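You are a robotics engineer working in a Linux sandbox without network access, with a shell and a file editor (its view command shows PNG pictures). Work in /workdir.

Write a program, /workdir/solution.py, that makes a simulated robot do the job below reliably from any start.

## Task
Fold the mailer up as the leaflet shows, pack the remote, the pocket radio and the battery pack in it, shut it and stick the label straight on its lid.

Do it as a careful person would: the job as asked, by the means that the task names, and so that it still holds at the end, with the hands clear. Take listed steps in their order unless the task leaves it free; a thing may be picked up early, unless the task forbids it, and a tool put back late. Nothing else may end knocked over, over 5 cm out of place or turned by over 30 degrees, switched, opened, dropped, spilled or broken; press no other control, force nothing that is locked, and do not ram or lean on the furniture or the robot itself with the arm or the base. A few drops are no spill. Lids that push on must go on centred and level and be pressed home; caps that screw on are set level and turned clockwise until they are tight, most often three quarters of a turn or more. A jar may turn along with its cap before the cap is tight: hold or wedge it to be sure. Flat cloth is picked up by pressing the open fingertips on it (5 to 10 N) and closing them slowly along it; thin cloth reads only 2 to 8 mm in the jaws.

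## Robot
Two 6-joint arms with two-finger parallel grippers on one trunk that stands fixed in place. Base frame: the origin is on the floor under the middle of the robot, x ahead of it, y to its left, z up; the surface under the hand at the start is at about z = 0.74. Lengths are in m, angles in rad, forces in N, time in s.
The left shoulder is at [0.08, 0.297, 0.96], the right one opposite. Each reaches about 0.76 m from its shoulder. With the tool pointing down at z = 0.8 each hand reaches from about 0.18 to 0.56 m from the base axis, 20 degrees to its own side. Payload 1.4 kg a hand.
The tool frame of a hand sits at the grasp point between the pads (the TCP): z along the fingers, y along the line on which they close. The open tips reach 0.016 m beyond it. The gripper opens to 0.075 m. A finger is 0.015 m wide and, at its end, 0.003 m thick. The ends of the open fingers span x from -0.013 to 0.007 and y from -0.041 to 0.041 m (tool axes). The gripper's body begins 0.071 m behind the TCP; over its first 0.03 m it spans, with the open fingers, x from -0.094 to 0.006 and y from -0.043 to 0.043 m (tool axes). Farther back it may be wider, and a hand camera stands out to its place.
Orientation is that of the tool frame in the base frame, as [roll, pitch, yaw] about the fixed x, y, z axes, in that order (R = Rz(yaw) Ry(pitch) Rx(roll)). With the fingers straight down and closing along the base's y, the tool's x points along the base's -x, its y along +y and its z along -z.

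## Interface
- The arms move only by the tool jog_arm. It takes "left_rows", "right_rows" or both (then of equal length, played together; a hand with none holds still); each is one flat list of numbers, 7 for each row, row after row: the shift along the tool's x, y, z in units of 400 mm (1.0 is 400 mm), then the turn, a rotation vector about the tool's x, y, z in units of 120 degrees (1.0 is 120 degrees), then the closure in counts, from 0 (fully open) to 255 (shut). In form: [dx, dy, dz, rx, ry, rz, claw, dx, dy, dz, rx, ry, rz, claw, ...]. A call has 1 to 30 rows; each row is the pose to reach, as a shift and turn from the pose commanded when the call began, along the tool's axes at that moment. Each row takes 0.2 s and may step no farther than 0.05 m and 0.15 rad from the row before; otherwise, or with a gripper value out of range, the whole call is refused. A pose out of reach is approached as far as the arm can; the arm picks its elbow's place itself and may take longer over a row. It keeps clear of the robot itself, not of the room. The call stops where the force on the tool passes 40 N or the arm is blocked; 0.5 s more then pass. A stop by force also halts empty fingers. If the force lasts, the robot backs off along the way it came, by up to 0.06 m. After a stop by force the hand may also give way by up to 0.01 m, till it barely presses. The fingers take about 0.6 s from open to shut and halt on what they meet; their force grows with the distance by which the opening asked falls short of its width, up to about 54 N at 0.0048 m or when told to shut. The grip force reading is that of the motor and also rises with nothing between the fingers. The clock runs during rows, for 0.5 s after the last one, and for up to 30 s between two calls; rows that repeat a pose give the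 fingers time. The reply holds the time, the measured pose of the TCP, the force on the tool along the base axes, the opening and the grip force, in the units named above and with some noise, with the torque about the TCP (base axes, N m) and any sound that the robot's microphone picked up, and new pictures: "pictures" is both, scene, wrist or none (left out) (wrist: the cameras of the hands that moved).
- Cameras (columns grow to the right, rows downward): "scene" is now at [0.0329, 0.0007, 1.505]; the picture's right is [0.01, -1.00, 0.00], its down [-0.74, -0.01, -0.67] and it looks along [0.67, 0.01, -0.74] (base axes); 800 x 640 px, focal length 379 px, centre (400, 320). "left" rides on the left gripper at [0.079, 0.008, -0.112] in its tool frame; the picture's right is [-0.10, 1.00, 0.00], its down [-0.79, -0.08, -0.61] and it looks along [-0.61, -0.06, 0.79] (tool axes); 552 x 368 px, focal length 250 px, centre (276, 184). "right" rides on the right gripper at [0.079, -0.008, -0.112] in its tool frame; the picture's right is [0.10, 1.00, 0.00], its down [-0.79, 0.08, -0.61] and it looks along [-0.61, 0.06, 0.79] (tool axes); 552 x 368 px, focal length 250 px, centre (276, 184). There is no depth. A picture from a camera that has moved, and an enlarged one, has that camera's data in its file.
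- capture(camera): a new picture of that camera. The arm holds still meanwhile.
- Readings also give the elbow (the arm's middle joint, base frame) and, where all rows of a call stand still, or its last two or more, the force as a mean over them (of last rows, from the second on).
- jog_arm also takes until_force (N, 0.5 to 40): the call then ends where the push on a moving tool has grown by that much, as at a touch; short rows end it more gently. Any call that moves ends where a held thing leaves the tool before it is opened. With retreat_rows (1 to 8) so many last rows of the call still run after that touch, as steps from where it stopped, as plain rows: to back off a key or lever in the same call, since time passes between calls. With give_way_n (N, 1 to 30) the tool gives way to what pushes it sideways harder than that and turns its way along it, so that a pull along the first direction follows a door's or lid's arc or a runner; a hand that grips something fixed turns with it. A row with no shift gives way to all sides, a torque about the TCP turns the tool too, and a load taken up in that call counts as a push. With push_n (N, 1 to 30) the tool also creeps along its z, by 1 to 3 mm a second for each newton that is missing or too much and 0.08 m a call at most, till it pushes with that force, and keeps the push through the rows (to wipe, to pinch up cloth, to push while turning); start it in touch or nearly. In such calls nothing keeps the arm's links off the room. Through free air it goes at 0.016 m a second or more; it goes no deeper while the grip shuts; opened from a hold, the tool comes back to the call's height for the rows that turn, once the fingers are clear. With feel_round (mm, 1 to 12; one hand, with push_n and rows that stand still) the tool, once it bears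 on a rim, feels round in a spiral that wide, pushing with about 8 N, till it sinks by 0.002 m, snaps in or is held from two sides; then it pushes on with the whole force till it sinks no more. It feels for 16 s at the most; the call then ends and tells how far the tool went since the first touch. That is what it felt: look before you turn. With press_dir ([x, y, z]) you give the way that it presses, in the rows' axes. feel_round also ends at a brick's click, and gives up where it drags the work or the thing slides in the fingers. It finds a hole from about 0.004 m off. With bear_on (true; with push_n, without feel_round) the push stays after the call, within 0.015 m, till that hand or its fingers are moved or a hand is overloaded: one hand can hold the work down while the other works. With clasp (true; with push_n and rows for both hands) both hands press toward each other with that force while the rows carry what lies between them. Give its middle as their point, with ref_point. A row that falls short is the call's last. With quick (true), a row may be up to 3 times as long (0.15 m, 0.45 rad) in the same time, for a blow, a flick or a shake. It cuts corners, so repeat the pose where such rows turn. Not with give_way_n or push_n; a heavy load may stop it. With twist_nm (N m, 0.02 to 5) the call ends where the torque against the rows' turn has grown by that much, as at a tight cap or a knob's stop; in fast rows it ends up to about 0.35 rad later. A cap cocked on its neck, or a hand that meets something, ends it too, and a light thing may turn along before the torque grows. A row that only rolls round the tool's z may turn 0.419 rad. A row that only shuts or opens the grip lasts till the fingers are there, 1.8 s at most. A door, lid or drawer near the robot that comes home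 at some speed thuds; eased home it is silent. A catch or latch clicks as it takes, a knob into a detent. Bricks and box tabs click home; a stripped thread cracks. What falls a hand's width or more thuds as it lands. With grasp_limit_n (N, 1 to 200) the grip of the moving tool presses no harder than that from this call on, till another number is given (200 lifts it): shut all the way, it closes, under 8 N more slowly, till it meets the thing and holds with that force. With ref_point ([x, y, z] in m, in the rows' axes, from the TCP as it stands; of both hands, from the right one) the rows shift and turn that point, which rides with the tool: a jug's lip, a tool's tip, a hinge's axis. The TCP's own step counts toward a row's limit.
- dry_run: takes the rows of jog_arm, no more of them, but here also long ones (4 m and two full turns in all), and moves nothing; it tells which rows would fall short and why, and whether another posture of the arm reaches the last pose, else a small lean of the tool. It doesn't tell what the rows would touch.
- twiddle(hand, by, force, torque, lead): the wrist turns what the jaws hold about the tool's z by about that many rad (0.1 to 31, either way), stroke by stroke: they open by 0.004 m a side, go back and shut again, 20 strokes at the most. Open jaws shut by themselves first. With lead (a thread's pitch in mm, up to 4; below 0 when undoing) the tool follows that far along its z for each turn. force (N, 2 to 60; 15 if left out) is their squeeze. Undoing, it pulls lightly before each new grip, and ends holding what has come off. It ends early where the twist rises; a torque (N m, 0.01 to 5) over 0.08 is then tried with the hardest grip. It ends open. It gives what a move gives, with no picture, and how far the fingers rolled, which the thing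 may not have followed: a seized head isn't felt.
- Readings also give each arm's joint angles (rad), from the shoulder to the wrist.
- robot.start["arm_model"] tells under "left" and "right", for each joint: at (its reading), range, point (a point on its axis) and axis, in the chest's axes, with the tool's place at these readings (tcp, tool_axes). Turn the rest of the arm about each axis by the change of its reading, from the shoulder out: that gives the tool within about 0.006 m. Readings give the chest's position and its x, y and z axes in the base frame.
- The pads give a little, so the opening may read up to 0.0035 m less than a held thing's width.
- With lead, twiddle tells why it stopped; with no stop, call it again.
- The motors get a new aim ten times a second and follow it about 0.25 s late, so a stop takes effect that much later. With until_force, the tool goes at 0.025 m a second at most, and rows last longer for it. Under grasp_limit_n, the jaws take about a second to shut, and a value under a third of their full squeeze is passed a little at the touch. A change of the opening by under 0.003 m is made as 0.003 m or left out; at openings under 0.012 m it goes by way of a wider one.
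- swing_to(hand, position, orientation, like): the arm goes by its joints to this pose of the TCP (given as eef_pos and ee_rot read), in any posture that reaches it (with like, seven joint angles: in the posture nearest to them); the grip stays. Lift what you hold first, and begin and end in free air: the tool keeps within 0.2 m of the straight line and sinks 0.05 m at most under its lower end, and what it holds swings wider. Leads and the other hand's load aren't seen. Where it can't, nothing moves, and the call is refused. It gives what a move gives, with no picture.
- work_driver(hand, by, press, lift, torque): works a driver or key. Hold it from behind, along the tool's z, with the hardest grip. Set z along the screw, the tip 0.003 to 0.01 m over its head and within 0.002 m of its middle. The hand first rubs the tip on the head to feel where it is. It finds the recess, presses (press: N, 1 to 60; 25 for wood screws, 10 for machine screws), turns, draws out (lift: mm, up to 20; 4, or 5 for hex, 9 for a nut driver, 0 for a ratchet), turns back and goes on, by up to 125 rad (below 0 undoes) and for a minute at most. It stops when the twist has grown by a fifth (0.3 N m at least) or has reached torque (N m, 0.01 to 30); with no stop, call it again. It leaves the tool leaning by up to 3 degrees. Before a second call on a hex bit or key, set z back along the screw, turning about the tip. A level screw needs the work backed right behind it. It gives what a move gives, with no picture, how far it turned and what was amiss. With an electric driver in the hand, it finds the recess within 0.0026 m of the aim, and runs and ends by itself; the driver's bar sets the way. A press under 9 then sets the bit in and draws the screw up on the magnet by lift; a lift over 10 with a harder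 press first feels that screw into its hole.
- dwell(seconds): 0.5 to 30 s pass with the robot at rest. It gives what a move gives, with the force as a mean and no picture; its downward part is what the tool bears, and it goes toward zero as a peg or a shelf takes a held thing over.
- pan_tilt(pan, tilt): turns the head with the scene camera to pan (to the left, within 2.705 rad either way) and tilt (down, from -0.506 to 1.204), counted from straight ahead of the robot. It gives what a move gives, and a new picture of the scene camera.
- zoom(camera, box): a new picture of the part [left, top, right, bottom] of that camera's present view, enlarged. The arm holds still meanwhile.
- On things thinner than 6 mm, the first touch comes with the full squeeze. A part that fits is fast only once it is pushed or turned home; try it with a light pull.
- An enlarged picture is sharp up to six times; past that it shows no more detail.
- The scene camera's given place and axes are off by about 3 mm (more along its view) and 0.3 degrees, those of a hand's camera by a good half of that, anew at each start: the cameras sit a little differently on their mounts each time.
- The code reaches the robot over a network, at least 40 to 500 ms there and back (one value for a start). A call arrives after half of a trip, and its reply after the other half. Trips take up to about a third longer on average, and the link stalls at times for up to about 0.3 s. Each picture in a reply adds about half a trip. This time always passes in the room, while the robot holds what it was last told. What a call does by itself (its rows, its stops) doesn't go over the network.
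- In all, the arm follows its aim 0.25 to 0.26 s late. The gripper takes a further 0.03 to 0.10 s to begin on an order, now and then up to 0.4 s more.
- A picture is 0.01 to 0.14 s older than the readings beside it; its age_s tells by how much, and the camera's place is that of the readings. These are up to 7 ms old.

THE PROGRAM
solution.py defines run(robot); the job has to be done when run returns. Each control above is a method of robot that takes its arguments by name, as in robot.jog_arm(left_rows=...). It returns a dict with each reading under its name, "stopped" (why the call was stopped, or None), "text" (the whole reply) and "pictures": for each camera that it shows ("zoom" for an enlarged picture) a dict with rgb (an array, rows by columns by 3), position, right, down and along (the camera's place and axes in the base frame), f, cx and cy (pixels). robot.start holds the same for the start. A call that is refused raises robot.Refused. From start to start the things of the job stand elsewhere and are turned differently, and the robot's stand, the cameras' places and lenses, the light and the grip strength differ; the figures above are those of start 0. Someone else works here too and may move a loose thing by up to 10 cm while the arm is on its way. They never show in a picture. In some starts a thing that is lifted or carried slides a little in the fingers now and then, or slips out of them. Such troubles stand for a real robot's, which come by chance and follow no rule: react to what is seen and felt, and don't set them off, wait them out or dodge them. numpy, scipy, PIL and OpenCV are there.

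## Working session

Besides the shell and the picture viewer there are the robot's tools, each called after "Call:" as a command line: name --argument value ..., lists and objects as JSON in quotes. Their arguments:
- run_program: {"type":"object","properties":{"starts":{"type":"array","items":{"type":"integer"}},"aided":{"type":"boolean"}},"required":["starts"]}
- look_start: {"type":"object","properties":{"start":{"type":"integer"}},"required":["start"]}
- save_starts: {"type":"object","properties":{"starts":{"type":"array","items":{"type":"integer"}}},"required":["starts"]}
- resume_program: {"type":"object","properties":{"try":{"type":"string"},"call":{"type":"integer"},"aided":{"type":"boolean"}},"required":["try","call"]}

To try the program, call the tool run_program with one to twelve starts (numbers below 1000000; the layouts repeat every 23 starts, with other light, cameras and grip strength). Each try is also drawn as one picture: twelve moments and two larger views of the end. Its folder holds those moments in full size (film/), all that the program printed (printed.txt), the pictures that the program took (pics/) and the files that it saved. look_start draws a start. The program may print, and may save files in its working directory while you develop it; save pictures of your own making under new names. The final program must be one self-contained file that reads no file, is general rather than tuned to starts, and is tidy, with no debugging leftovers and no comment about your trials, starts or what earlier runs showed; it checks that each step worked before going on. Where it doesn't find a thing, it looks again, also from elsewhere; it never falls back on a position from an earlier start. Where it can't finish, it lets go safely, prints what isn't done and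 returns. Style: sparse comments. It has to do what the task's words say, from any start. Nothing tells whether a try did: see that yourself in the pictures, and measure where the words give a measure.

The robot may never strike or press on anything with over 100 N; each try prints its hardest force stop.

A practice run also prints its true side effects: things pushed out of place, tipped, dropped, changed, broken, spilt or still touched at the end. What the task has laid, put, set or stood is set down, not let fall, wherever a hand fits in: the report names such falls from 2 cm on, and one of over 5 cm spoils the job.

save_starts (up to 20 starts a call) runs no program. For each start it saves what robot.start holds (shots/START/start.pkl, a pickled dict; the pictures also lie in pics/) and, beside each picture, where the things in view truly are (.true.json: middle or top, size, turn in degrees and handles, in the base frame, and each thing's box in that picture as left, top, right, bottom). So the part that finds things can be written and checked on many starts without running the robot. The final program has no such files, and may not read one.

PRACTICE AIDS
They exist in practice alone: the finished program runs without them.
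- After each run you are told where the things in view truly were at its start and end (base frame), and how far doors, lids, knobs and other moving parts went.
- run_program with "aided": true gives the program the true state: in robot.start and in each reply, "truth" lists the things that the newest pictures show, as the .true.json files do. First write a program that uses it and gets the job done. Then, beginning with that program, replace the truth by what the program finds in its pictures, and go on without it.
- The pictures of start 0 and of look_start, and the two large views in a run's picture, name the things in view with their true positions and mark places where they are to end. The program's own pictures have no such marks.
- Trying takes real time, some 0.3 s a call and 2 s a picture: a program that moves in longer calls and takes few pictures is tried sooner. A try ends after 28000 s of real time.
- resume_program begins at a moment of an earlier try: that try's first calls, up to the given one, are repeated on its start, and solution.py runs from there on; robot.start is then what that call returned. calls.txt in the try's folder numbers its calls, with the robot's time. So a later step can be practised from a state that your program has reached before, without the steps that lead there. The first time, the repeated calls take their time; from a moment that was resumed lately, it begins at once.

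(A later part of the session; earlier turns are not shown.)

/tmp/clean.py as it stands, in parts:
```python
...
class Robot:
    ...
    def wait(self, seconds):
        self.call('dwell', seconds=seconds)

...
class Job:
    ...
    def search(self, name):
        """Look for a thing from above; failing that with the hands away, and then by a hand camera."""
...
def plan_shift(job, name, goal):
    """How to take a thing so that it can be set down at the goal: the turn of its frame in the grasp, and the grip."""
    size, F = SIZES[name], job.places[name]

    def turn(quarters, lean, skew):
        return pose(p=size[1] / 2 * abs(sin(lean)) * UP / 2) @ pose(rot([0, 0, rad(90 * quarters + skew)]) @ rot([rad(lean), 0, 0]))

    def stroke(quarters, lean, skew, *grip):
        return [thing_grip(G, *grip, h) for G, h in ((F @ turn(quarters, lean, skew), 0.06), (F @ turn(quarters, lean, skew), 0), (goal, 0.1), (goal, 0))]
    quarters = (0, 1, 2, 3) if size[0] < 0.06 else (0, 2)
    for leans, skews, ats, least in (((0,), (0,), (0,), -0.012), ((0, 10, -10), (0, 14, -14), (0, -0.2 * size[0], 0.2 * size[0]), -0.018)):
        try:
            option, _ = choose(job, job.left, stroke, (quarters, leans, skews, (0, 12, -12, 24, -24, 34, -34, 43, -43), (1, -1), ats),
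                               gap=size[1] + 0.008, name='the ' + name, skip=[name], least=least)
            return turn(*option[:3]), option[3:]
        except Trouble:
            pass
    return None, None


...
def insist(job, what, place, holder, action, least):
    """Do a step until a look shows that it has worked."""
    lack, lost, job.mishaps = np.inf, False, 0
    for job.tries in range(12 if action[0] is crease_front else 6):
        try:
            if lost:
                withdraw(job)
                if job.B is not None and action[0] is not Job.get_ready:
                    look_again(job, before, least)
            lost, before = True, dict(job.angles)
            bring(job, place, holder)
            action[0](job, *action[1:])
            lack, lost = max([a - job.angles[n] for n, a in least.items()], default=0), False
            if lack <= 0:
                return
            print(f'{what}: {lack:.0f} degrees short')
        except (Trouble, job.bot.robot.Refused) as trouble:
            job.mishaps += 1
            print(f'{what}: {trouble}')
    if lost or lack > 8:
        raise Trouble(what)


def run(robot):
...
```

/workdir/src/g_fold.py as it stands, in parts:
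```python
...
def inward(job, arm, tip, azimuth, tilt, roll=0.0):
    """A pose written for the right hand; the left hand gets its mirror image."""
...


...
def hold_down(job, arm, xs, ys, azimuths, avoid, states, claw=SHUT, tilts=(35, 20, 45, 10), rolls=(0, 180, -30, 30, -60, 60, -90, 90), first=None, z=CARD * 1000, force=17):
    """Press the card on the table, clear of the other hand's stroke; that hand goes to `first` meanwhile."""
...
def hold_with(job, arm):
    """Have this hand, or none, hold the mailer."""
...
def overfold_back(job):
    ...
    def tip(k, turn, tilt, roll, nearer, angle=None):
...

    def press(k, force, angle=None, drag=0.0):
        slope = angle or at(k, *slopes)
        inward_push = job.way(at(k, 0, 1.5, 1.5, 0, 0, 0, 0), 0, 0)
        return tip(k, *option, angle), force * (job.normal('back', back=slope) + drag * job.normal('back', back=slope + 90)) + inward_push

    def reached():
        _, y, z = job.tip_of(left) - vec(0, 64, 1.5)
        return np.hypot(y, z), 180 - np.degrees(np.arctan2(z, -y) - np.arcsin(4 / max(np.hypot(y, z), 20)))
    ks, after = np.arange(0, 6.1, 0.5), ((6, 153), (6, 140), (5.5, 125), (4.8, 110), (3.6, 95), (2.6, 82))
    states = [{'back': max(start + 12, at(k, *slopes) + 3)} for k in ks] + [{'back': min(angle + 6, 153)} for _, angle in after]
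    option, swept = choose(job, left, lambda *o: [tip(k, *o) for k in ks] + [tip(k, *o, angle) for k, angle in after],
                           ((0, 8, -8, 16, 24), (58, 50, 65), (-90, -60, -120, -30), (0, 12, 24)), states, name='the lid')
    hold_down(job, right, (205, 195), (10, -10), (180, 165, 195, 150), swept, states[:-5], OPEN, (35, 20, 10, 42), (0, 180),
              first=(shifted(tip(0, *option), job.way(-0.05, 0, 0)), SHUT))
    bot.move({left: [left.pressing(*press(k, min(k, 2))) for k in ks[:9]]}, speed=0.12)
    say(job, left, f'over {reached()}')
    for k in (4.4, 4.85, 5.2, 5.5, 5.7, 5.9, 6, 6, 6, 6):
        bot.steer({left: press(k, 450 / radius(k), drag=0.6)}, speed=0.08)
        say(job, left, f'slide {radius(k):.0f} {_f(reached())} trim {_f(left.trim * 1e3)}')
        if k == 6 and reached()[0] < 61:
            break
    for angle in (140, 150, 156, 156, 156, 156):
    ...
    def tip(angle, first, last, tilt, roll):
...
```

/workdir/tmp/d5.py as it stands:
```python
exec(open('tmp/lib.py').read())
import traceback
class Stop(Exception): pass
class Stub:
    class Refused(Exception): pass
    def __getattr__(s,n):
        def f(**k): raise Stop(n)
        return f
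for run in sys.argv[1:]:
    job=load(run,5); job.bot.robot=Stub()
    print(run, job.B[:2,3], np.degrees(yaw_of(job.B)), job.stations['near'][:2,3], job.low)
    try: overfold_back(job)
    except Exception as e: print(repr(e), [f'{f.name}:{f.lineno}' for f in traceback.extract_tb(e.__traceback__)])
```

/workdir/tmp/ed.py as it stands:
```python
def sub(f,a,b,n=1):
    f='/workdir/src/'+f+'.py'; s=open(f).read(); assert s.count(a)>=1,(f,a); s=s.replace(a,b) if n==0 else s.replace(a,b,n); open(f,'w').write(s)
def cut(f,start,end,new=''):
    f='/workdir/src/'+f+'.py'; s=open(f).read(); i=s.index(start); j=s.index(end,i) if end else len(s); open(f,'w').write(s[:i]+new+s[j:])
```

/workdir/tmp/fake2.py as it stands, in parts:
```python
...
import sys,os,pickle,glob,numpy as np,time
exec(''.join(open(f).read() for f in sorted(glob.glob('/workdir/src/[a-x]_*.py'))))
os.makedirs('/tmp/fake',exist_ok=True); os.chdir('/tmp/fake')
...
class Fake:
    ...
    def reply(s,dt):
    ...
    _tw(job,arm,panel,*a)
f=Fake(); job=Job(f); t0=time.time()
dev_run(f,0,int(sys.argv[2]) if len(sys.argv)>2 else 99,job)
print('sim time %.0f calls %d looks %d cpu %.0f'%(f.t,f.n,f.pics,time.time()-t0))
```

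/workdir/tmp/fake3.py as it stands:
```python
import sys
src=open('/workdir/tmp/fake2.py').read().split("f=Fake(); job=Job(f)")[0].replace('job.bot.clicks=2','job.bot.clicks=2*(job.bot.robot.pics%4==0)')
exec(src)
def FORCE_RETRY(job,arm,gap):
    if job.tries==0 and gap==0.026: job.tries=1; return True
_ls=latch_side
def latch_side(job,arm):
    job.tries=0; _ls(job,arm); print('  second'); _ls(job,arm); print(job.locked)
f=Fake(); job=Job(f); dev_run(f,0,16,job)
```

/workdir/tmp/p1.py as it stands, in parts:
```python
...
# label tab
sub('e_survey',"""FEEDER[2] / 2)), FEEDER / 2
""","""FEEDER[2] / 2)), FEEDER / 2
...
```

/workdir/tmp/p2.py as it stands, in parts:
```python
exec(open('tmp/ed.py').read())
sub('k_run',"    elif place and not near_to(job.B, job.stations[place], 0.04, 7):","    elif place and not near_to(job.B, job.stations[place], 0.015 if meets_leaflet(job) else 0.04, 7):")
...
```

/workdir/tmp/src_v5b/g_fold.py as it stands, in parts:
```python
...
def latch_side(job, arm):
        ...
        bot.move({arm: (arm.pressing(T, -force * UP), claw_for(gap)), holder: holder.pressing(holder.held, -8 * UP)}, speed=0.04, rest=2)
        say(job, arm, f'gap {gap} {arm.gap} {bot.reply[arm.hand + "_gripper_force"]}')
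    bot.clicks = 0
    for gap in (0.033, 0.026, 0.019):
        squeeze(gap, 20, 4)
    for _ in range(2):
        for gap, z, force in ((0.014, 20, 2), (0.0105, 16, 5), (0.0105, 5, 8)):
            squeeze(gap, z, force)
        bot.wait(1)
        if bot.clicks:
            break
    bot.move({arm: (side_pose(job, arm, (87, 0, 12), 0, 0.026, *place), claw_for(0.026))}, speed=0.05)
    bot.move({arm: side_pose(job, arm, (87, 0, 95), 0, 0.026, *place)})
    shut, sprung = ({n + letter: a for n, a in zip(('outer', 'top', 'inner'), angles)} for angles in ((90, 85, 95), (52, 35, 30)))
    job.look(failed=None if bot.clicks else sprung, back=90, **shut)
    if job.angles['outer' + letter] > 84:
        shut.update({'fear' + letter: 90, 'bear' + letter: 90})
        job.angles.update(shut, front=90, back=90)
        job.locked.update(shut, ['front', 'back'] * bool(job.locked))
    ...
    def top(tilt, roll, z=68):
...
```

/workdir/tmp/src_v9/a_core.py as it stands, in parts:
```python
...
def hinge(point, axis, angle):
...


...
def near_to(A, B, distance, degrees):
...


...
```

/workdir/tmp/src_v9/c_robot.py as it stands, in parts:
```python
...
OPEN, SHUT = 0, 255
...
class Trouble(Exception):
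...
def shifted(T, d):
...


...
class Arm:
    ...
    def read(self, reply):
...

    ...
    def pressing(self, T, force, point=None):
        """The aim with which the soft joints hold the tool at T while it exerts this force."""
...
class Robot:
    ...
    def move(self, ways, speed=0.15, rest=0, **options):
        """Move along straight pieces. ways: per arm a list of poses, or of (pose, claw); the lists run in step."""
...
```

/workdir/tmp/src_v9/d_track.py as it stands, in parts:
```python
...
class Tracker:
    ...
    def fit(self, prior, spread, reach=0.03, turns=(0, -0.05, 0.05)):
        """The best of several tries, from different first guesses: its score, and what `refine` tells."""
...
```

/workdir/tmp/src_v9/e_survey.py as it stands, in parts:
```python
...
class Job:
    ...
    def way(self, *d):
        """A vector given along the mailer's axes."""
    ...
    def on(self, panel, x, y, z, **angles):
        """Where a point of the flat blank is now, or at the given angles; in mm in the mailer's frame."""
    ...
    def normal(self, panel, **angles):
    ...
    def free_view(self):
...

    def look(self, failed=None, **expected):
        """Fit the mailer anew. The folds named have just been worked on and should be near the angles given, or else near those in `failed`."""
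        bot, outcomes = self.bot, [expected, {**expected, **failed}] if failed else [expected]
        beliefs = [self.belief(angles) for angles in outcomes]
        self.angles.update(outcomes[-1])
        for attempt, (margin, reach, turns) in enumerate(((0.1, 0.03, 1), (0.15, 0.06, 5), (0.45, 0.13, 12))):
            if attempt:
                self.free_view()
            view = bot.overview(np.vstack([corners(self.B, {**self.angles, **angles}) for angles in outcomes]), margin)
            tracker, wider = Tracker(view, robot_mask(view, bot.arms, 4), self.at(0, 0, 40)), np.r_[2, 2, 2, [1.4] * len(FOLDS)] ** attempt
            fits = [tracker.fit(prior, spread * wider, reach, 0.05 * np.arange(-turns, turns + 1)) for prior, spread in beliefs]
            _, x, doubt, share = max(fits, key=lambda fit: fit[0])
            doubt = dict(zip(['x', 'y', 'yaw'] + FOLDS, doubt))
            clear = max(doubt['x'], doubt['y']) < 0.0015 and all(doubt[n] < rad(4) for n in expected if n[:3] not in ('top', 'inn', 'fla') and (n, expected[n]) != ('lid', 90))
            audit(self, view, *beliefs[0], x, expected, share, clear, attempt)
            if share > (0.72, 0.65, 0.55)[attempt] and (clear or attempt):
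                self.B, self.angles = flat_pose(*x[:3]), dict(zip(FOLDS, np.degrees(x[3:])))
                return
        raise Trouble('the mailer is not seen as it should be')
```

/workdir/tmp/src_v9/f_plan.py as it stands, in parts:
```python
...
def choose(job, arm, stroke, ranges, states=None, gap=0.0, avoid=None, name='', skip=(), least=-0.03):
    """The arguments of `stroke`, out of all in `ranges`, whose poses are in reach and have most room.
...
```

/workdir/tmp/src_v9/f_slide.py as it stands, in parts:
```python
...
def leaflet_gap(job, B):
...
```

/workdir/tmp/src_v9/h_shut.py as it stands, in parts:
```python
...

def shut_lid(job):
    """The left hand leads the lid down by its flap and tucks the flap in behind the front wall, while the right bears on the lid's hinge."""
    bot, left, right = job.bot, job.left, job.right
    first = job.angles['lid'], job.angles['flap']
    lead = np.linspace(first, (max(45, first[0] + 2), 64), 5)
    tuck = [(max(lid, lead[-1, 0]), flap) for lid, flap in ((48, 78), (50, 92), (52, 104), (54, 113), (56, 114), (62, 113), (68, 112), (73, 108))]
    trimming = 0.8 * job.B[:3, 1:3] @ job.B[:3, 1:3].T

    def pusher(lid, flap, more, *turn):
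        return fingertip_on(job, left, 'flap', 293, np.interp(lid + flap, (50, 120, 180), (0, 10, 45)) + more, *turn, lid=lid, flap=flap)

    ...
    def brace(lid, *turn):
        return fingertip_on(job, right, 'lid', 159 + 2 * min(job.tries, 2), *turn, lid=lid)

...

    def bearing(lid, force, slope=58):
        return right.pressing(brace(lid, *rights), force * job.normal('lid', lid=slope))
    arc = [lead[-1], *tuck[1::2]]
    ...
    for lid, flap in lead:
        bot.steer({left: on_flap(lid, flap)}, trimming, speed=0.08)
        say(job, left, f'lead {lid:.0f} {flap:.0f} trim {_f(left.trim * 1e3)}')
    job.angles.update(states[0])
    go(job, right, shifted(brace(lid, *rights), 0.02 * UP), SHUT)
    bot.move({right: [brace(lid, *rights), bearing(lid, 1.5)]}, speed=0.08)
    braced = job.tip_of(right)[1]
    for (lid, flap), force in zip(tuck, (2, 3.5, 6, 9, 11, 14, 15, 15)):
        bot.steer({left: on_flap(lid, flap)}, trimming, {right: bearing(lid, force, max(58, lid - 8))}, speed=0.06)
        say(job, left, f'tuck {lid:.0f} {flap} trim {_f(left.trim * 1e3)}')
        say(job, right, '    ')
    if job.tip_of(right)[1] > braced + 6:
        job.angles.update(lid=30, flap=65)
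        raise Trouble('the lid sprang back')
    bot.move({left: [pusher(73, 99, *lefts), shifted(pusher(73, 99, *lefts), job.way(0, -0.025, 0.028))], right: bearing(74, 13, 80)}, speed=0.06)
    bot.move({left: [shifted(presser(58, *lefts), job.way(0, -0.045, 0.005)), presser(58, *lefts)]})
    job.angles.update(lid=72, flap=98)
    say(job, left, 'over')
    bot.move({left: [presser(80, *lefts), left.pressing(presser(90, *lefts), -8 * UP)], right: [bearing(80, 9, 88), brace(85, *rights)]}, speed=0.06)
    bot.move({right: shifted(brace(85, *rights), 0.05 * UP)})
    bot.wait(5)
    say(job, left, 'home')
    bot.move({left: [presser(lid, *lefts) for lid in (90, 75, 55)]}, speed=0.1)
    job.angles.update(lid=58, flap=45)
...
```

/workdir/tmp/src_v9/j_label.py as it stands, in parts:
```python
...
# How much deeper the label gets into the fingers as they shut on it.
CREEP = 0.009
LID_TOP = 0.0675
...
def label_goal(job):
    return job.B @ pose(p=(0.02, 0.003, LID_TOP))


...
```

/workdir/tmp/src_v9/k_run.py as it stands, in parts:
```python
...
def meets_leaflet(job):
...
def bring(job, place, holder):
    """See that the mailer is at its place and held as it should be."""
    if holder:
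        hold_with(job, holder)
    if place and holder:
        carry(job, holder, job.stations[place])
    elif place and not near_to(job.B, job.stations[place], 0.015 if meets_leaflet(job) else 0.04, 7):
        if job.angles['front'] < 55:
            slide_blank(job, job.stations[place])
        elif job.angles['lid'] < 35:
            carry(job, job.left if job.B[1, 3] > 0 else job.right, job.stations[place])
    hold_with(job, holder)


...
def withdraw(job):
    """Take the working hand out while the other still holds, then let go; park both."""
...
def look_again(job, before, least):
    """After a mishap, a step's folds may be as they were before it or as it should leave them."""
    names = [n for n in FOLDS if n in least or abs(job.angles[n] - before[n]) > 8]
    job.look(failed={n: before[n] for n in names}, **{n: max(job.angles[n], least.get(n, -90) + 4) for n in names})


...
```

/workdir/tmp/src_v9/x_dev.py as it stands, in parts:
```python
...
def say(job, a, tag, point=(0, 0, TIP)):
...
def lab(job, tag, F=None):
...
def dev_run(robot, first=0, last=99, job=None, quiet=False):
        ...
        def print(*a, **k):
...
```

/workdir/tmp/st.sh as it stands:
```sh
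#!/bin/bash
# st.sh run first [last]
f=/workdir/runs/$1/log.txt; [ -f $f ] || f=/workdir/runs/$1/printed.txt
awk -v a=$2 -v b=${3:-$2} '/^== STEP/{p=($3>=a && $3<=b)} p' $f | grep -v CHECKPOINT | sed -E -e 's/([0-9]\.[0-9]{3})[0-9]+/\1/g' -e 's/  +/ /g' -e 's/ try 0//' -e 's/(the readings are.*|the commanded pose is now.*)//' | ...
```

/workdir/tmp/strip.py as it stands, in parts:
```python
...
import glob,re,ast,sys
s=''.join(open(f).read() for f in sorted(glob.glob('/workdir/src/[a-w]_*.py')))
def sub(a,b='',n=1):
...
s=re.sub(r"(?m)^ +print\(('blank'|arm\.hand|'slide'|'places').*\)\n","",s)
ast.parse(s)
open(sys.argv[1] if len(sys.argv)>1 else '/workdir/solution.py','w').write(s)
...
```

```bash
cd /workdir && cat > tmp/e9.py <<'E'
exec(open('tmp/ed.py').read())
import re,glob
for f in glob.glob('src/[a-w]_*.py'):
    s=open(f).read(); t=s.replace('look(failed=','look(')
    if t!=s: open(f,'w').write(t)
sub('e_survey','def look(self, failed=None, **expected):','def look(self, *failed, **expected):')
sub('e_survey','[expected, {**expected, **failed}] if failed else [expected]','[expected] + [{**expected, **angles} for angles in failed if angles]')
sub('e_survey','or else near those in `failed`.','or else near one of `failed`.')
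sub('e_survey',"key=lambda fit: fit[0])\n            doubt = dict(zip(['x'","key=lambda fit: fit[3 if 'flap' in expected else 0])\n            doubt = dict(zip(['x'")
sub('j_label','CREEP = 0.009','CREEP = 0.005')
sub('j_label','p=(0.02, 0.003, LID_TOP)','p=(0.02, 0.002, LID_TOP)')
sub('h_shut','''def shut_lid(job):
    """The left hand leads the lid down by its flap and tucks the flap in behind the front wall, while the right bears on the lid's hinge."""
''','''def reopen_lid(job):
    """The right hand holds the box down by a corner, while the left lifts the lid by its flap till the lid's crease has given."""
    bot, left, right = job.bot, job.left, job.right
    first, flap = job.angles['lid'], job.angles['flap']
    arc = np.linspace(first + 18, -25, 9)
    states = [{'lid': min(first, lid - 4)} for lid in arc]

    def lifter(lid, azimuth, tilt, roll, x=56):
        return inward(job, left, job.on('flap', x, 279, 7, lid=lid), azimuth, tilt, roll)
    option, swept = choose(job, left, lambda *o: [lifter(lid, *o) for lid in arc] + [lifter(arc[0], *o, 115)], ((170, 180, 155), (68, 75, 60), (90, 45, 0, -90)),
                           states + states[:1], name='the tuck flap')
    hold_down(job, right, (95,), (-57,), (180, 165), swept, states[:1], tilts=(55, 48, 62), rolls=(0, 180), first=(lifter(arc[0], *option), SHUT), z=69, force=9)
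    bot.move({left: [left.pressing(lifter(lid, *option), -min(k, 3) * job.normal('lid', lid=lid)) for k, lid in enumerate(arc)]}, speed=0.08, rest=10)
    say(job, left, 'lifted')
    bot.move({left: [lifter(lid, *option) for lid in arc[::-1]] + [lifter(arc[0], *option, 115)]}, speed=0.12)
    bot.move({right: [right.held, shifted(right.held, job.way(0.005, -0.005, 0.015)), shifted(right.held, job.way(0.035, -0.01, 0.03))]})
    job.angles['lid'] = 25
    job.free_view()
    job.look({'lid': 90, 'flap': 90}, {'lid': first}, lid=12, flap=flap)
    if 45 < job.angles['lid'] < 75:
        raise Trouble('the lid stays half shut')


def shut_lid(job):
    """The flap goes in only while the lid springs against the hand, so a lid that rests half shut is opened first."""
    half_shut = 45 < job.angles['lid'] < 75
    if half_shut:
        reopen_lid(job)
    if job.angles['lid'] < 75:
        tuck_lid(job, *((154, 1.25, 50) if half_shut else (159 + 2 * min(job.tries, 2), 1, 58)))
    if job.angles['lid'] >= 75:
        job.angles.update(lid=90, flap=90)


def tuck_lid(job, brace_at, firmness, slant):
    """The left hand leads the lid down by its flap and tucks the flap in behind the front wall, while the right bears on the lid's hinge."""
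''')
sub('h_shut',"'lid', 159 + 2 * min(job.tries, 2), *turn","'lid', brace_at, *turn")
sub('h_shut',"def bearing(lid, force, slope=58):\n        return right.pressing(brace(lid, *rights), force * job","def bearing(lid, force, slope=slant):\n        return right.pressing(brace(lid, *rights), firmness * force * job")
sub('h_shut',"max(58, lid - 8)","max(slant, lid - 8)")
sub('h_shut',"""        job.angles.update(lid=30, flap=65)
        raise Trouble('the lid sprang back')
""","""        job.angles.update(lid=30, flap=65)
        withdraw(job)
        return job.look({'lid': 90, 'flap': 90}, {'lid': 56, 'flap': 45}, lid=28, flap=60)
""")
sub('g_fold',"""    ks, after = np.arange(0, 6.1, 0.5),""","""
    def beside(*option):
        return shifted(tip(0, *option), job.way(-0.05, 0, 0))
    ks, after = np.arange(0, 6.1, 0.5),""")
sub('g_fold',"""[tip(k, *o, angle) for k, angle in after],
                           ((0, 8, -8, 16, 24), (58, 50, 65), (-90, -60, -120, -30), (0, 12, 24)), states, name='the lid')""",
"""[tip(k, *o, angle) for k, angle in after] + [beside(*o)],
                           ((0, 8, -8, 16, 24), (58, 50, 65), (-90, -60, -120, -30), (0, 12, 24)), states + states[:1], name='the lid')""")
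sub('g_fold',"""(0, 180),
              first=(shifted(tip(0, *option), job.way(-0.05, 0, 0)), SHUT))""","""(0, 180), first=(beside(*option), SHUT))""")
sub('k_run',"""    if holder:
        hold_with(job, holder)
    if place and holder:""","""    if holder:
        hold_with(job, holder)
    within = (0.012, 3.5) if job.mishaps > 1 else (0.015 if meets_leaflet(job) else 0.04, 7)
    if place and holder:""")
sub('k_run',"job.stations[place], 0.015 if meets_leaflet(job) else 0.04, 7):","job.stations[place], *within):")
sub('k_run',"        elif job.angles['lid'] < 35:","        elif job.angles['lid'] < 15:")
E
python3 tmp/e9.py && grep -n "failed" src/*.py | cut -c1-150; grep -n "^def meets_leaflet" -A22 src/k_run.py; python3 tmp/d5.py 063_start70 062_start62 062_start47 063_start85 063_start72; grep -n "^def look" -A10 tmp/fake2.py; cat src/e_survey.py | sed -n 1,30p
```

```text
src/e_survey.py:186:    def look(self, *failed, **expected):
src/e_survey.py:187:        """Fit the mailer anew. The folds named have just been worked on and should be near the angles given, or else near one of 
src/e_survey.py:188:        bot, outcomes = self.bot, [expected] + [{**expected, **angles} for angles in failed if angles]
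92:def meets_leaflet(job):
93-    return job.angles['back'] < 15 and leaflet_gap(job, job.B) < 0.003
94-
95-
96-def bring(job, place, holder):
97-    """See that the mailer is at its place and held as it should be."""
98-    if holder:
99-        hold_with(job, holder)
100-    within = (0.012, 3.5) if job.mishaps > 1 else (0.015 if meets_leaflet(job) else 0.04, 7)
101-    if place and holder:
102-        carry(job, holder, job.stations[place])
103-    elif place and not near_to(job.B, job.stations[place], *within):
104-        if job.angles['front'] < 55:
105-            slide_blank(job, job.stations[place])
106-        elif job.angles['lid'] < 15:
107-            carry(job, job.left if job.B[1, 3] > 0 else job.right, job.stations[place])
108-    hold_with(job, holder)
109-
110-
111-def draw_back(job, arm):
112-    """Open the fingers a little, and draw the hand back along them as far as it has room."""
113-    bot = job.bot
114-    bot.glide({arm: [(arm.q, arm.claw)]})
063_start70 [0.4067 0.1324] -94.78385862866831 [0.39 0.13] [ 0.228 -0.577]
  choose the lid l [16.0, 58.0, -30.0, 12.0] room -9 slack 0.20 wingL:-9@2/fin9 flap:-3@4/fin11 lid:-1@4/fin9
  choose a place to hold the mailer r [205.0, 10.0, 180.0, 20.0, 0.0] room -8 slack 1.10 wingR:-8@7/body1 feeder:-2@0/body12
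Stop('jog_arm') ['<module>:12', 'overfold_back:1673', 'hold_down:1452', 'go_both:1328', 'go:1300', 'glide:569', 'play:512', '_logged:41', 'call:449', 'f:7']
062_start62 [0.3972 0.1273] -95.46983348299354 [0.39 0.13] [ 0.228 -0.619]
  choose the lid l [24.0, 58.0, -30.0, 24.0] room -13 slack 0.36 wingL:-13@3/fin12 flap:-6@4/fin8 lid:-1@4/fin6
  choose a place to hold the mailer r [205.0, 10.0, 180.0, 35.0, 0.0] room 19 slack 1.00
Stop('jog_arm') ['<module>:12', 'overfold_back:1673', 'hold_down:1452', 'go_both:1328', 'go:1300', 'glide:569', 'play:512', '_logged:41', 'call:449', 'f:7']
062_start47 [0.4021 0.1341] -97.53060045260722 [0.39 0.13] [ 0.234 -0.577]
  choose the lid l [24.0, 58.0, -30.0, 24.0] room -10 slack 0.43 wingL:-10@3/fin15 lid:-5@4/fin9 flap:-4@4/fin11
  choose a place to hold the mailer r [205.0, -10.0, 150.0, 42.0, 0.0] room -0 slack 0.61 feeder:-0@0/body10
Stop('jog_arm') ['<module>:12', 'overfold_back:1673', 'hold_down:1452', 'go_both:1328', 'go:1300', 'glide:569', 'play:512', '_logged:41', 'call:449', 'f:7']
063_start85 [0.3787 0.1218] -92.05560198886747 [0.39 0.12] [ 0.228 -0.631]
  choose the lid l [16.0, 58.0, -60.0, 0.0] room -7 slack 0.08 wingL:-7@2/fin9 flap:0@4/fin9
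  choose a place to hold the mailer r [205.0, -10.0, 180.0, 35.0, 0.0] room 18 slack 0.92
Stop('jog_arm') ['<module>:12', 'overfold_back:1673', 'hold_down:1452', 'go_both:1328', 'go:1300', 'glide:569', 'play:512', '_logged:41', 'call:449', 'f:7']
063_start72 [ 0.4117 -0.001 ] -91.40064242530917 [0.39 0.  ] [ 0.228 -0.676]
  choose the lid l [8.0, 58.0, -30.0, 0.0] room -7 slack 0.39 wingL:-7@2/fin9 flap:-1@4/fin11
  choose a place to hold the mailer r [195.0, -10.0, 165.0, 42.0, 0.0] room 9 slack 0.81
Stop('jog_arm') ['<module>:12', 'overfold_back:1673', 'hold_down:1452', 'go_both:1328', 'go:1300', 'glide:569', 'play:512', '_logged:41', 'call:449', 'f:7']
56:def look(job,failed=None,**e):
57-    job.angles.update(e); job.bot.robot.pics+=1; job.bot.clicks=2
58-    if 'last_goal' in globals() and last_goal is not None: pass
59-Job.get_ready=get_ready; Job.look=look
60-def search(job,n): return job.note(n,job.places[n])
61-Job.search=search; Job.spot=lambda job,view,name,near=None,z=None: label_goal(job) if z else None
62-find_thing=lambda *a,**k: None
63-holds=lambda arm,name: True
64-robot_mask=lambda *a: 0
65-audit_thing=lab=peek=say=checkpoint=lambda *a,**k: None
66-_sd=set_down


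# ---------------------------------------------------------------- getting ready
FEEDER = vec(0.12, 0.118, 0.075)


def rest_pose(arm):
    return tool_at(vec(0.2, arm.side * (0.47 if arm.side > 0 else 0.42), 0.98), -UP, vec(-1, -0.8 * arm.side, 0))


def corners(B, angles):
    F = panel_frames(B, angles)
    return np.vstack([apply(F[n], np.c_[p[3], np.zeros(len(p[3]))]) for n, p in PANELS.items()])


def azimuth_from(arm, point):
    d = point - arm.chain.point[0]
    return np.degrees(np.arctan2(d[1], d[0]))


class Job:
    def __init__(self, robot):
        self.bot = Robot(robot)
        self.left, self.right = self.bot.arms
        self.B, self.angles, self.locked, self.holder = None, dict.fromkeys(FOLDS, 0.0), set(), None
        self.things, self.places, self.stations, self.disputed = {}, {}, {}, np.eye(4)
        self.tries = self.mishaps = 0

    def at(self, x, y, z):
        """A point given in mm in the mailer's frame."""
```

```bash
cd /workdir && W=150 tmp/st.sh 063_start85 5 | head -32 | cut -c1-150; sed -i 's/^def look(job,failed=None,\*\*e):/def look(job,*failed,**e):/' tmp/fake2.py && python3 - <<'E'
s=open('/workdir/tmp/fake2.py').read()
s=s.replace("f=Fake(); job=Job(f); t0=time.time()","""if os.environ.get('REOPEN'):
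    _tl=tuck_lid
    def shut_lid(job,_s=shut_lid):
        job.angles.update(lid=56,flap=40); print('  REOPEN'); _s(job)
f=Fake(); job=Job(f); t0=time.time()""")
open('/workdir/tmp/fake2.py','w').write(s)
E
(REOPEN=1 timeout 250 python3 tmp/fake2.py 5 27 > /tmp/f5.txt 2>&1 & REOPEN=1 timeout 250 python3 tmp/fake2.py 18 27 > /tmp/f18.txt 2>&1; wait); for f in /tmp/f5.txt /tmp/f18.txt; do sed -n '/STEP 26/,$p' $f | cut -c1-170; done
```

```text
== STEP 5 raise the back wall
 choose the lid l [16.0, 58.0, -60.0, 0.0] room -7 slack 0.16 wingL:-7@2/fin9 flap:0@4/fin9
 choose a place to hold the mailer r [205.0, -10.0, 180.0, 35.0, 0.0] room 18 slack 0.92
133 hold r [209 -11 4] aim [244 -45 -34] F [0 1 21] (381 125 -92) 
134 over (np.float64(199.803), np.float64(137.717)) l [-56 -81 139] aim [-57 -82 139] F [-1 7 -1] (372 128 -89) 
135 slide 172 [166 136] trim [3 -3 8] l [-53 -53 120] aim [-54 -54 121] F [-0 -3 -0] (372 128 -89) back=38
136 slide 141 [140 132] trim [5 -5 10] l [-44 -26 109] aim [-45 -27 108] F [-2 5 -1] (372 128 -89) 
137 slide 115 [115 131] trim [9 -6 11] l [-38 -9 91] aim [-39 -9 90] F [-0 -9 0] (372 128 -89) 
138 slide 93 [91 133] trim [12 -8 14] l [-34 5 71] aim [-35 6 71] F [-0 -4 0] (372 128 -89) 
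139 slide 78 [77 133] trim [15 -9 17] l [-32 14 60] aim [-32 15 59] F [-0 -2 0] (372 128 -89) 
140 slide 63 [62 137] trim [20 -12 21] l [-29 22 46] aim [-29 23 46] F [-0 -8 1] (372 128 -89) 
141 slide 56 [55 137] trim [24 -13 24] l [-26 27 42] aim [-27 28 41] F [-1 -7 0] (372 128 -89) 
142 pressed [70 149] trim [25 -12 23] l [-23 6 41] aim [-23 9 42] F [-1 -6 1] (372 128 -89) 
143 pressed [62 153] trim [25 -13 21] l [-25 11 33] aim [-26 11 31] F [-0 -1 1] (372 128 -89) 
144 pressed [58 159] trim [25 -13 21] l [-25 12 26] aim [-26 13 24] F [-0 1 0] (372 128 -89) 
145 pressed [57 159] trim [25 -13 21] l [-25 12 26] aim [-26 13 23] F [-0 0 1] (372 128 -89) 
146 pressed [57 160] trim [25 -13 21] l [-25 12 25] aim [-26 13 23] F [-1 -0 1] (372 128 -90) 
147 pressed [57 160] trim [25 -13 21] l [-25 12 25] aim [-26 13 23] F [-0 -1 0] (372 128 -90) 
150 LOOK22 share 0.91 unclear at [370 124 -90] moved [-9 2 2] err [-2 -4 0] front:79/nan back:36/38 lid:2/-1 bearL:-1/-0 bearR:6/-0 | wingL=26
153 LOOK23 try 1 share 0.90 unclear at [370 124 -90] moved [-8 2 2] err [-2 -4 0] front:78/79 back:37/nan lid:0/nan bearL:-2/-0 bearR:9/nan | 
raise the back wall: 48 degrees short
 choose the lid l [16.0, 58.0, -90.0, 12.0] room -14 slack 0.32 wingL:-14@2/fin12 lid:-1@12/body12 flap:0@4/fin9
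 choose a place to hold the mailer r [205.0, -10.0, 180.0, 35.0, 0.0] room 21 slack 0.95
156 hold r [208 -12 4] aim [242 -45 -34] F [1 -1 19] (372 128 -89) 
157 over (np.float64(199.027), np.float64(136.617)) l [-56 -78 141] aim [-57 -81 139] F [1 2 -1] (370 128 -89) lid=7
158 slide 172 [166 135] trim [1 -2 6] l [-51 -51 122] aim [-54 -53 120] F [-2 5 -1] (370 128 -89) 
159 slide 141 [138 131] trim [2 -3 8] l [-44 -23 108] aim [-47 -27 106] F [-0 -3 -0] (370 128 -89) back=128
160 slide 115 [113 131] trim [4 -5 11] l [-40 -7 89] aim [-42 -11 88] F [-2 4 0] (370 128 -89) 
161 slide 93 [90 131] trim [5 -6 13] l [-34 8 72] aim [-37 2 70] F [-1 -5 2] (370 128 -89) 
162 slide 78 [76 132] trim [7 -8 16] l [-31 16 60] aim [-34 9 57] F [-1 -8 2] (370 128 -89) lid=3 back=131
163 slide 63 [64 136] trim [12 -10 19] l [-29 21 49] aim [-32 15 44] F [-2 -6 3] (370 128 -89) back=134
164 slide 56 [63 136] trim [20 -13 17] l [-29 22 48] aim [-30 22 38] F [-2 -8 4] (370 128 -89) 
```

```bash
cd /workdir && tail -5 /tmp/f5.txt | cut -c1-200; ls shots | tr '\n' ' '; cat tmp/fall.sh
```

```text
  File "<string>", line 2490, in meets_leaflet
  File "<string>", line 1344, in leaflet_gap
KeyError: 'leaflet'

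sim time 0 calls 0 looks 0 cpu 0
0 1 10 11 12 13 14 15 16 17 18 19 2 20 21 22 3 4 5 6 7 8 9 #!/bin/bash
# dry-run all layouts into /tmp/fake/N.txt
mkdir -p /tmp/fake; for s in ${@:-0 1 2 3 4 5 6 7 8 9 10 11}; do echo $s; done | xargs -P2 -I{} sh -c 'OMP_NUM_THREADS=1 OPENBLAS_NUM_THREADS=1 python3 /workdir/tmp/fake2.py {} > /tmp/fake/{}.txt 2>&1'
for s in ${@:-0 1 2 3 4 5 6 7 8 9 10 11}; do echo "#### $s"; awk '/^== STEP/{st=$3} /holder vs/{next} /   call /{if(seen[st]++)next} /places|DREW|GAVE|CRASH|Error|FAKE|sim time|go |room -(1[2-9]|[2-9][0-9])|arms -[3-9]|arms -[1-9][0-9]|things -|stand -[1-9][0-9]|joint [01] /{print st":"$0}' /tmp/fake/$s.txt | cut -c1-150; done
```

```bash
cd /workdir && cat > tmp/e10.py <<'E'
exec(open('tmp/ed.py').read())
sub('k_run',"    within = (0.012, 3.5) if job.mishaps > 1 else (0.015 if meets_leaflet(job) else 0.04, 7)\n","")
sub('k_run',"elif place and not near_to(job.B, job.stations[place], *within):","elif place and not near_to(job.B, job.stations[place], *leeway(job)):")
sub('k_run','''def meets_leaflet(job):
    return job.angles['back'] < 15 and leaflet_gap(job, job.B) < 0.003
''','''def leeway(job):
    """How far the mailer may lie off its place, and by how many degrees."""
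    meets_leaflet = job.angles['back'] < 15 and leaflet_gap(job, job.B) < 0.003
    return (0.015, 3.5) if job.mishaps > 1 else (0.015 if meets_leaflet else 0.04, 7)
''')
E
python3 tmp/e10.py; grep -n meets_leaflet src/*.py; export OMP_NUM_THREADS=1 OPENBLAS_NUM_THREADS=1; (REOPEN=1 timeout 250 python3 tmp/fake2.py 5 27 > /tmp/f5.txt 2>&1 & REOPEN=1 timeout 250 python3 tmp/fake2.py 18 27 > /tmp/f18.txt 2>&1; wait); for f in /tmp/f5.txt /tmp/f18.txt; do sed -n '/STEP 26/,$p' $f | cut -c1-170; tail -1 $f; done
```

```text
src/k_run.py:94:    meets_leaflet = job.angles['back'] < 15 and leaflet_gap(job, job.B) < 0.003
src/k_run.py:95:    return (0.015, 3.5) if job.mishaps > 1 else (0.015 if meets_leaflet else 0.04, 7)
== STEP 26 shut the lid
  REOPEN
  choose the tuck flap l [170.0, 68.0, 90.0] room -3 slack 0.35 flap:-3@6/fin5 wingL:-1@0/fin7 lid:1@1/fin7
  choose a place to hold the mailer r [95.0, -57.0, 180.0, 62.0, 0.0] room 12 slack 0.57
  choose the tuck flap l [0.0, 30.0, 0.0] room 14 slack 0.36
  choose the lid r [0.0, 30.0, 0.0] room 15 slack 0.71
sim time 846 calls 348 looks 38 cpu 43
sim time 846 calls 348 looks 38 cpu 43
== STEP 26 shut the lid
  REOPEN
  choose the tuck flap l [170.0, 60.0, 0.0] room -3 slack 0.10 flap:-3@0/fin8
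  choose a place to hold the mailer r [95.0, -57.0, 180.0, 55.0, 180.0] room 21 slack 0.57
  go left lack 4 ends [109, -3]
  choose the tuck flap l [0.0, 30.0, 0.0] room 11 slack 0.51
  choose the lid r [0.0, 38.0, 0.0] room 14 slack 0.59
sim time 882 calls 368 looks 40 cpu 43
sim time 882 calls 368 looks 40 cpu 43
```

```bash
cd /workdir && python3 tmp/strip.py /tmp/clean.py && cat > tmp/lint.py <<'E'
import ast,sys,builtins,symtable,re
src=open(sys.argv[1]).read(); tree=ast.parse(src); top=symtable.symtable(src,'s','exec')
G={s.get_name() for s in top.get_symbols() if s.is_assigned() or s.is_imported() or s.is_namespace()}
def walk(t):
    for s in t.get_symbols():
        if s.is_global() and s.is_referenced() and s.get_name() not in G and not hasattr(builtins,s.get_name()): print('UNDEFINED',s.get_name(),t.get_name(),t.get_lineno())
    for c in t.get_children(): walk(c)
walk(top)
loads=lambda n:{x.id for x in ast.walk(n) if isinstance(x,ast.Name) and isinstance(x.ctx,ast.Load)}
L=loads(tree); A={x.attr for x in ast.walk(tree) if isinstance(x,ast.Attribute) and isinstance(x.ctx,ast.Load)}
print('unused globals',sorted(G-L-{'run'}))
S={x.attr for x in ast.walk(tree) if isinstance(x,ast.Attribute) and isinstance(x.ctx,ast.Store)}
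print('attrs never read',S-A)
for n in ast.walk(tree):
    if isinstance(n,ast.ClassDef):
        for m in n.body:
            if isinstance(m,ast.FunctionDef) and m.name not in A and not m.name.startswith('__'): print('unused method',n.name,m.name)
    if isinstance(n,ast.FunctionDef):
        l=loads(n)
        st={x.id for x in ast.walk(n) if isinstance(x,ast.Name) and isinstance(x.ctx,ast.Store)}|{x.name for x in ast.walk(n) if isinstance(x,ast.FunctionDef) and x is not n}|{a.arg for a in n.args.args}
        u=st-l-{'_','self'}
        if u: print('unused in',n.name,n.lineno,u)
print('longest',sorted(len(l) for l in src.split('\n'))[-5:])
for i,l in enumerate(src.split('\n'),1):
    if re.search(r'\b(truth|debug|trial|aided|pickle|open\(|TODO|earlier|run \d)',l): print(i,l)
    if '#' in l and '---' not in l: print(i,l.strip())
E
python3 tmp/lint.py /tmp/clean.py; head -14 /tmp/clean.py
```

```text
2511 lines
print(f'{what}: {lack:.0f} degrees short')
print(f'{what}: {trouble}')
print('Not done: ' + ', '.join(step[0] for step in todo))
print(f'The hands are not parked: {trouble}')
unused globals []
attrs never read {'force'}
longest [175, 176, 182, 182, 184]
285 # Balls that cover an arm stretched ahead: link, x, z, radius (mm).
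296 # The clearance that each ball should have while the fingertips work.
325 # The table and the robot's own stand.
383 # An aim too far from the hand would count as a blocked arm.
1398 # The card creeps under the fingertips, so they go a little farther than it is to.
1529 # Leaning inward the pad bites a flat edge best; leaning outward the wrist turns farther.
1836 # The fingertip stands on the wall's top instead of beyond it.
2024 # Where each thing goes in the box (mm), and how far the hand leans toward the front to keep off the walls.
2088 # The head's view prevails only if it shows the thing at the same place again.
2202 # How much deeper the label gets into the fingers as they shut on it.
import numpy as np
import cv2
from scipy.optimize import least_squares
from scipy.spatial.transform import Rotation

HANDS = ('left', 'right')
UP = np.array([0.0, 0.0, 1.0])
rad = np.radians


def vec(*a):
    return np.array(a, float)
```

```bash
cd /workdir && grep -n "peek(\|lab(" src/[a-w]*.py | cut -c1-110; grep -n "\.force\b" src/[a-w]*.py | cut -c1-200; grep -n "    def wait" -A4 src/c_robot.py; grep -n "    def call" -A26 src/c_robot.py; grep -n "    def note" -A12 src/e_survey.py; grep -n "FORCE_RETRY" -B8 -A8 src/g_fold.py | cut -c1-170; sed -n 45,55p tmp/fake2.py | cut -c1-220
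```

```text
src/j_label.py:80:    lab(job, 'shut', F)
src/j_label.py:83:    lab(job, 'peeled', F)
src/j_label.py:92:    lab(job, 'hover')
src/j_label.py:98:    lab(job, 'out')
src/j_label.py:136:        lab(job, 'dabbed')
src/c_robot.py:125:        self.gap, self.force = reply[self.hand + '_finger_gap'], np.array(reply[self.hand + '_wrist_force'])
355:    def wait(self, seconds):
356-        self.call('dwell', seconds=seconds)
357-
358-    def grip(self, claws, **options):
359-        return self.play({a: [(a.aim_q, c)] for a, c in claws.items()}, **options)
223:    def call(self, name, **args):
224-        self.calls += 1
225-        self.reply = getattr(self.robot, name)(**args)
226-        self.odd(name)
227-        self.clicks += sum(line.count('click') for line in self.reply['text'].split('\n') if line.startswith('heard'))
228-        if 'left_eef_pos' in self.reply:
229-            for arm in self.arms:
230-                arm.read(self.reply)
231-        return self.reply
232-
233-    def odd(self, name):
234-        lines = [l for l in self.reply['text'].split('\n') if l and not l.startswith(('clock', 'left_', 'right_', 'chest', 'head pan', 'left joints', 'right joints', 'stops so far', 'taken', 'hardest press')) and 'cx and cy' not in l]
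235-        if lines:
236-            print('  !', self.calls, name, lines)
237-
238-    def swing(self, arm, q):
239-        """Command a posture outright: rows are relative, and one that falls short leaves the commanded pose unknown."""
240-        P = arm.chain.frames(q)[0]
241-        try:
242-            self.call('swing_to', hand=arm.hand, position=P[:3, 3].tolist(), orientation=Rotation.from_matrix(P[:3, :3]).as_euler('xyz').tolist(),
243-                      like=np.insert(q, 2, 0).tolist())
244-            arm.aim_q, arm.order, arm.lead, arm.adrift = q, P, np.zeros(6), False
245-        except self.robot.Refused:
246-            arm.adrift = True
247-
248-    def turn_head(self, target):
249-        d = target - self.head.T[:3, 3]
132:    def note(self, name, F):
133-        """Keep a thing's place, and the block that the hands must avoid."""
134-        if name == 'label':
135-            F = F @ pose(rot([0, 0, np.pi * (F[0, 1] < 0)]))
136-            self.things['feeder'] = F @ pose(p=(0, 0.027, -FEEDER[2] / 2)), FEEDER / 2
137-            self.things['label'] = F @ pose(p=(0, -0.045, 0)), vec(0.038, 0.013, 0.002)
138-        else:
139-            self.things[name] = F @ pose(p=SIZES[name] * UP / 2), SIZES[name] / 2
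140-        self.places[name] = F
141-        return F
142-
143-    def spot(self, view, name, near=None, z=None):
144-        """Find a thing in a picture: anywhere on the table, or near a place."""
451-            say(job, arm, f'roll {_f(stage[0])}')
452-            if stage is stages[-4] and (job.tip_of(arm)[::2] * [s, 1] > (107, 57)).all():
453-                # The fingertip stands on the wall's top instead of beyond it.
454-                for again in ((88, 72, 20, 24, 0.04, 0), (88, 80, 30, 24, 0.04, 0), (90, 105, 26, 20, 0.034, 6)):
455-                    bot.move({arm: side_row(job, arm, pushing(job, *again), place)}, speed=0.06)
456-                    say(job, arm, f'relief {again}')
457-        for gap in (0.033, 0.026, 0.019):
458-            squeeze(gap, 20, 4)
459:            if FORCE_RETRY(job, arm, gap):
460-                bot.move({arm: (astride(0.06, 60, 100), claw_for(0.06))}, speed=0.08)
461-                bot.move({arm: astride(0.06, 120, 100)}, speed=0.08)
462-                job.look(**sprung)
463-                job.angles['top' + letter] = min(job.angles['top' + letter], 70)
464-                return
465-        middle = work_tabs((0.0098, 0.009))
466-    for off in (-2, -5, 0):
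467-        if bot.clicks or job.angles['outer' + letter] < 80:
        if name.startswith('_'): raise AttributeError
        def f(**k): s.n+=1; return s.reply(k.get('seconds',0))
        return f
d=pickle.load(open(f'/workdir/runs/{"048" if N<12 else "057"}_start{N}/survey.pkl','rb'))
TR={t['name'].replace('pocket ',''):t for w in d['views'].values() for t in w['truth'] or []}
def get_ready(job):
    job.park(); job.B=d['B']; w=d['views']['all']; v=View.__new__(View); v.__dict__.update(w['view']); v.table=table_tint([v])
    job.bot.overview=lambda *a: v
    job.measure_room()
    for n in SIZES: job.note(n,shifted(flat_pose(*TR[n]['centre'][:2],rad(TR[n]['yaw'])),0.075*UP*(n=='label')))
    print('low',job.low,'high',job.high)
```

```bash
cd /workdir && cat > tmp/e11.py <<'E'
exec(open('tmp/ed.py').read())
sub('j_label',"    lab(job, 'shut', F)\n","    bot.wait(1)\n    lab(job, 'shut', F)\n")
sub('j_label',"    lab(job, 'hover')\n","    bot.wait(1)\n    lab(job, 'hover')\n")
sub('k_run',"except (Trouble, job.bot.robot.Refused) as trouble:","except (Trouble, ValueError, job.bot.robot.Refused) as trouble:")
sub('k_run',"""    except Trouble:
        print('Not done: ' + ', '.join(step[0] for step in todo))""","""    except Exception as trouble:
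        print(f'Stopped by {trouble!r}. Not done: ' + ', '.join(step[0] for step in todo))""")
sub('k_run',"        raise Trouble(what)","        raise Trouble(f'could not {what}')")
s=open('tmp/strip.py').read()
s=s.replace('''ast.parse(s)''','''sub("self.gap, self.force = reply[self.hand + '_finger_gap'], np.array(reply[self.hand + '_wrist_force'])","self.gap = reply[self.hand + '_finger_gap']")
s='"""Folds the mailer, packs the remote, the radio and the battery pack in it, shuts it and labels it."""\\n'+s
ast.parse(s)''')
open('tmp/strip.py','w').write(s)
f=open('tmp/fake2.py').read()
f=f.replace("exec(''.join(open(f).read() for f in sorted(glob.glob('/workdir/src/[a-x]_*.py'))))","exec(open('/tmp/clean.py').read())")
f=f.replace("dev_run(f,0,int(sys.argv[2]) if len(sys.argv)>2 else 99,job)","_J=Job; Job=lambda r: job; run(f)")
open('tmp/fake3.py','w').write(f)
E
python3 tmp/e11.py && python3 tmp/strip.py /tmp/clean.py && python3 tmp/lint.py /tmp/clean.py | head -5; export OMP_NUM_THREADS=1 OPENBLAS_NUM_THREADS=1; (REOPEN=1 timeout 250 python3 tmp/fake3.py 1 > /tmp/f5.txt 2>&1 & timeout 250 python3 tmp/fake3.py 16 > /tmp/f18.txt 2>&1; wait); for f in /tmp/f5.txt /tmp/f18.txt; do grep -v "   call \|FAKE" $f | tail -8 | cut -c1-200; done; grep -n "^def slide_blank" -A62 /tmp/clean.py | cut -c1-170
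```

```text
2514 lines
print(f'{what}: {lack:.0f} degrees short')
print(f'{what}: {trouble}')
print(f'Stopped by {trouble!r}. Not done: ' + ', '.join(step[0] for step in todo))
print(f'The hands are not parked: {trouble}')
unused globals []
attrs never read set()
longest [175, 176, 182, 182, 184]
286 # Balls that cover an arm stretched ahead: link, x, z, radius (mm).
297 # The clearance that each ball should have while the fingertips work.
Traceback (most recent call last):
  File "/workdir/tmp/fake3.py", line 86, in <module>
    _J=Job; Job=lambda r: job; run(f)
                               ~~~^^^
  File "<string>", line 2503, in run
  File "<string>", line 2396, in steps
AttributeError: 'function' object has no attribute 'get_ready'
Traceback (most recent call last):
  File "/workdir/tmp/fake3.py", line 86, in <module>
    _J=Job; Job=lambda r: job; run(f)
                               ~~~^^^
  File "<string>", line 2503, in run
  File "<string>", line 2396, in steps
AttributeError: 'function' object has no attribute 'get_ready'
1388:def slide_blank(job, goal):
1389-    """Both hands press lightly on the blank and take it to the goal, stroke by stroke."""
1390-    bot = job.bot
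1391-
1392-    def press(arm, tip, force, along=vec(0, 0, 0)):
1393-        return arm.pressing(pointing(arm, tip), force * (0.5 * along - UP))
1394-    for _ in range(12):
1395-        if near_to(job.B, goal, 0.012, 3.5):
1396-            return
1397-        grips, route = slide_grips(job, slide_route(job, goal)[:7])
1398-        ways = {a: np.array([apply(B, g) for B in route]) for a, g in grips.items()}
1399-        # The card creeps under the fingertips, so they go a little farther than it is to.
1400-        ways = {a: np.vstack([P, P[-1] + (P[-1] - P[-2]) * min(1, 0.006 / (np.linalg.norm(P[-1] - P[-2]) + 1e-6))]) for a, P in ways.items()}
1401-        go_both(job, {a: (pointing(a, P[0] + 0.025 * UP), SHUT) for a, P in ways.items()})
1402-        bot.move({a: [press(a, P[0] + h * UP, f) for h, f in ((0.008, 0), (0.003, 0), (0, 0.5), (0, 3), (0, 6))] for a, P in ways.items()}, speed=0.08)
1403-        bot.move({a: [press(a, p, 6, d / (np.linalg.norm(d) + 0.001)) for p, d in zip(P, np.diff(P, axis=0, prepend=[2 * P[0] - P[1]]))]
1404-                  for a, P in ways.items()}, speed=0.08)
1405-        bot.move({a: [press(a, a.tip, 1), pointing(a, a.tip + 0.03 * UP)] for a in ways})
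1406-        job.B = blend(job.B, route[-1], 0.9)
1407-        job.look()
1408-    raise Trouble('the mailer could not be laid straight')
1409-
1410-
1411-# ---------------------------------------------------------------- holding the mailer
1412-def side_of(job, arm):
1413-    """The sign of the mailer's x on this arm's side, and the letter of the panels there."""
1414-    return (-1, 'L') if arm is job.left else (1, 'R')
1415-
1416-
1417-def inward(job, arm, tip, azimuth, tilt, roll=0.0):
1418-    """A pose written for the right hand; the left hand gets its mirror image."""
1419-    if arm is job.left:
1420-        return job.tool((-tip[0], tip[1], tip[2]), 180 - azimuth, tilt, -roll)
1421-    return job.tool(tip, azimuth, tilt, roll)
1422-
1423-
1424-def by_finger(job, T, gap, toward):
1425-    """Shift a pose so that the open finger on the given side is where the shut tips were."""
1426-    return shifted(T, -np.sign(T[:3, 1] @ job.way(*toward)) * gap / 2 * T[:3, 1])
1427-
1428-
1429-def hold_down(job, arm, xs, ys, azimuths, avoid, states, claw=SHUT, tilts=(35, 20, 45, 10), rolls=(0, 180, -30, 30, -60, 60, -90, 90), first=None, z=CARD * 1000, for
1430-    """Press the card on the table, clear of the other hand's stroke; that hand goes to `first` meanwhile."""
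1431-    def stroke(x, y, *turn):
1432-        return [inward(job, arm, (x, y, z + 2), *turn)] * len(states)
1433-    option, _ = choose(job, arm, stroke, (xs, ys, azimuths, tilts, rolls), states, gap_for(claw), avoid, 'a place to hold the mailer')
1434-    arm.held = stroke(*option)[0]
1435-    go_both(job, {arm: (shifted(arm.held, 0.025 * UP), claw), **({other(job, arm): first} if first else {})})
1436-    job.bot.move({arm: [shifted(arm.held, h * UP) for h in (0.008, 0.003, -0.001)] + [arm.pressing(arm.held, -f * UP) for f in (2.5, 4, force)]}, speed=0.1)
1437-
1438-
1439-def let_go(job, arm, lift=0.025):
1440-    job.bot.move({arm: [arm.held, shifted(arm.held, lift * UP)]})
1441-
1442-
1443-def clamp_pose(job, arm, out, z, stands):
1444-    """Once the box stands, the hand stays above what lies in it and off the lid's folds."""
1445-    return inward(job, arm, (52, -64 - out, max(z, 35 + z / 2)), 180, 42) if stands else inward(job, arm, (20, -64 - out, z), 180, 30)
1446-
1447-
1448-def clamp(job, arm):
1449-    """Take the front wall by its faces, stand it upright and press it on the table."""
1450-    stands = 'front' in job.locked
```

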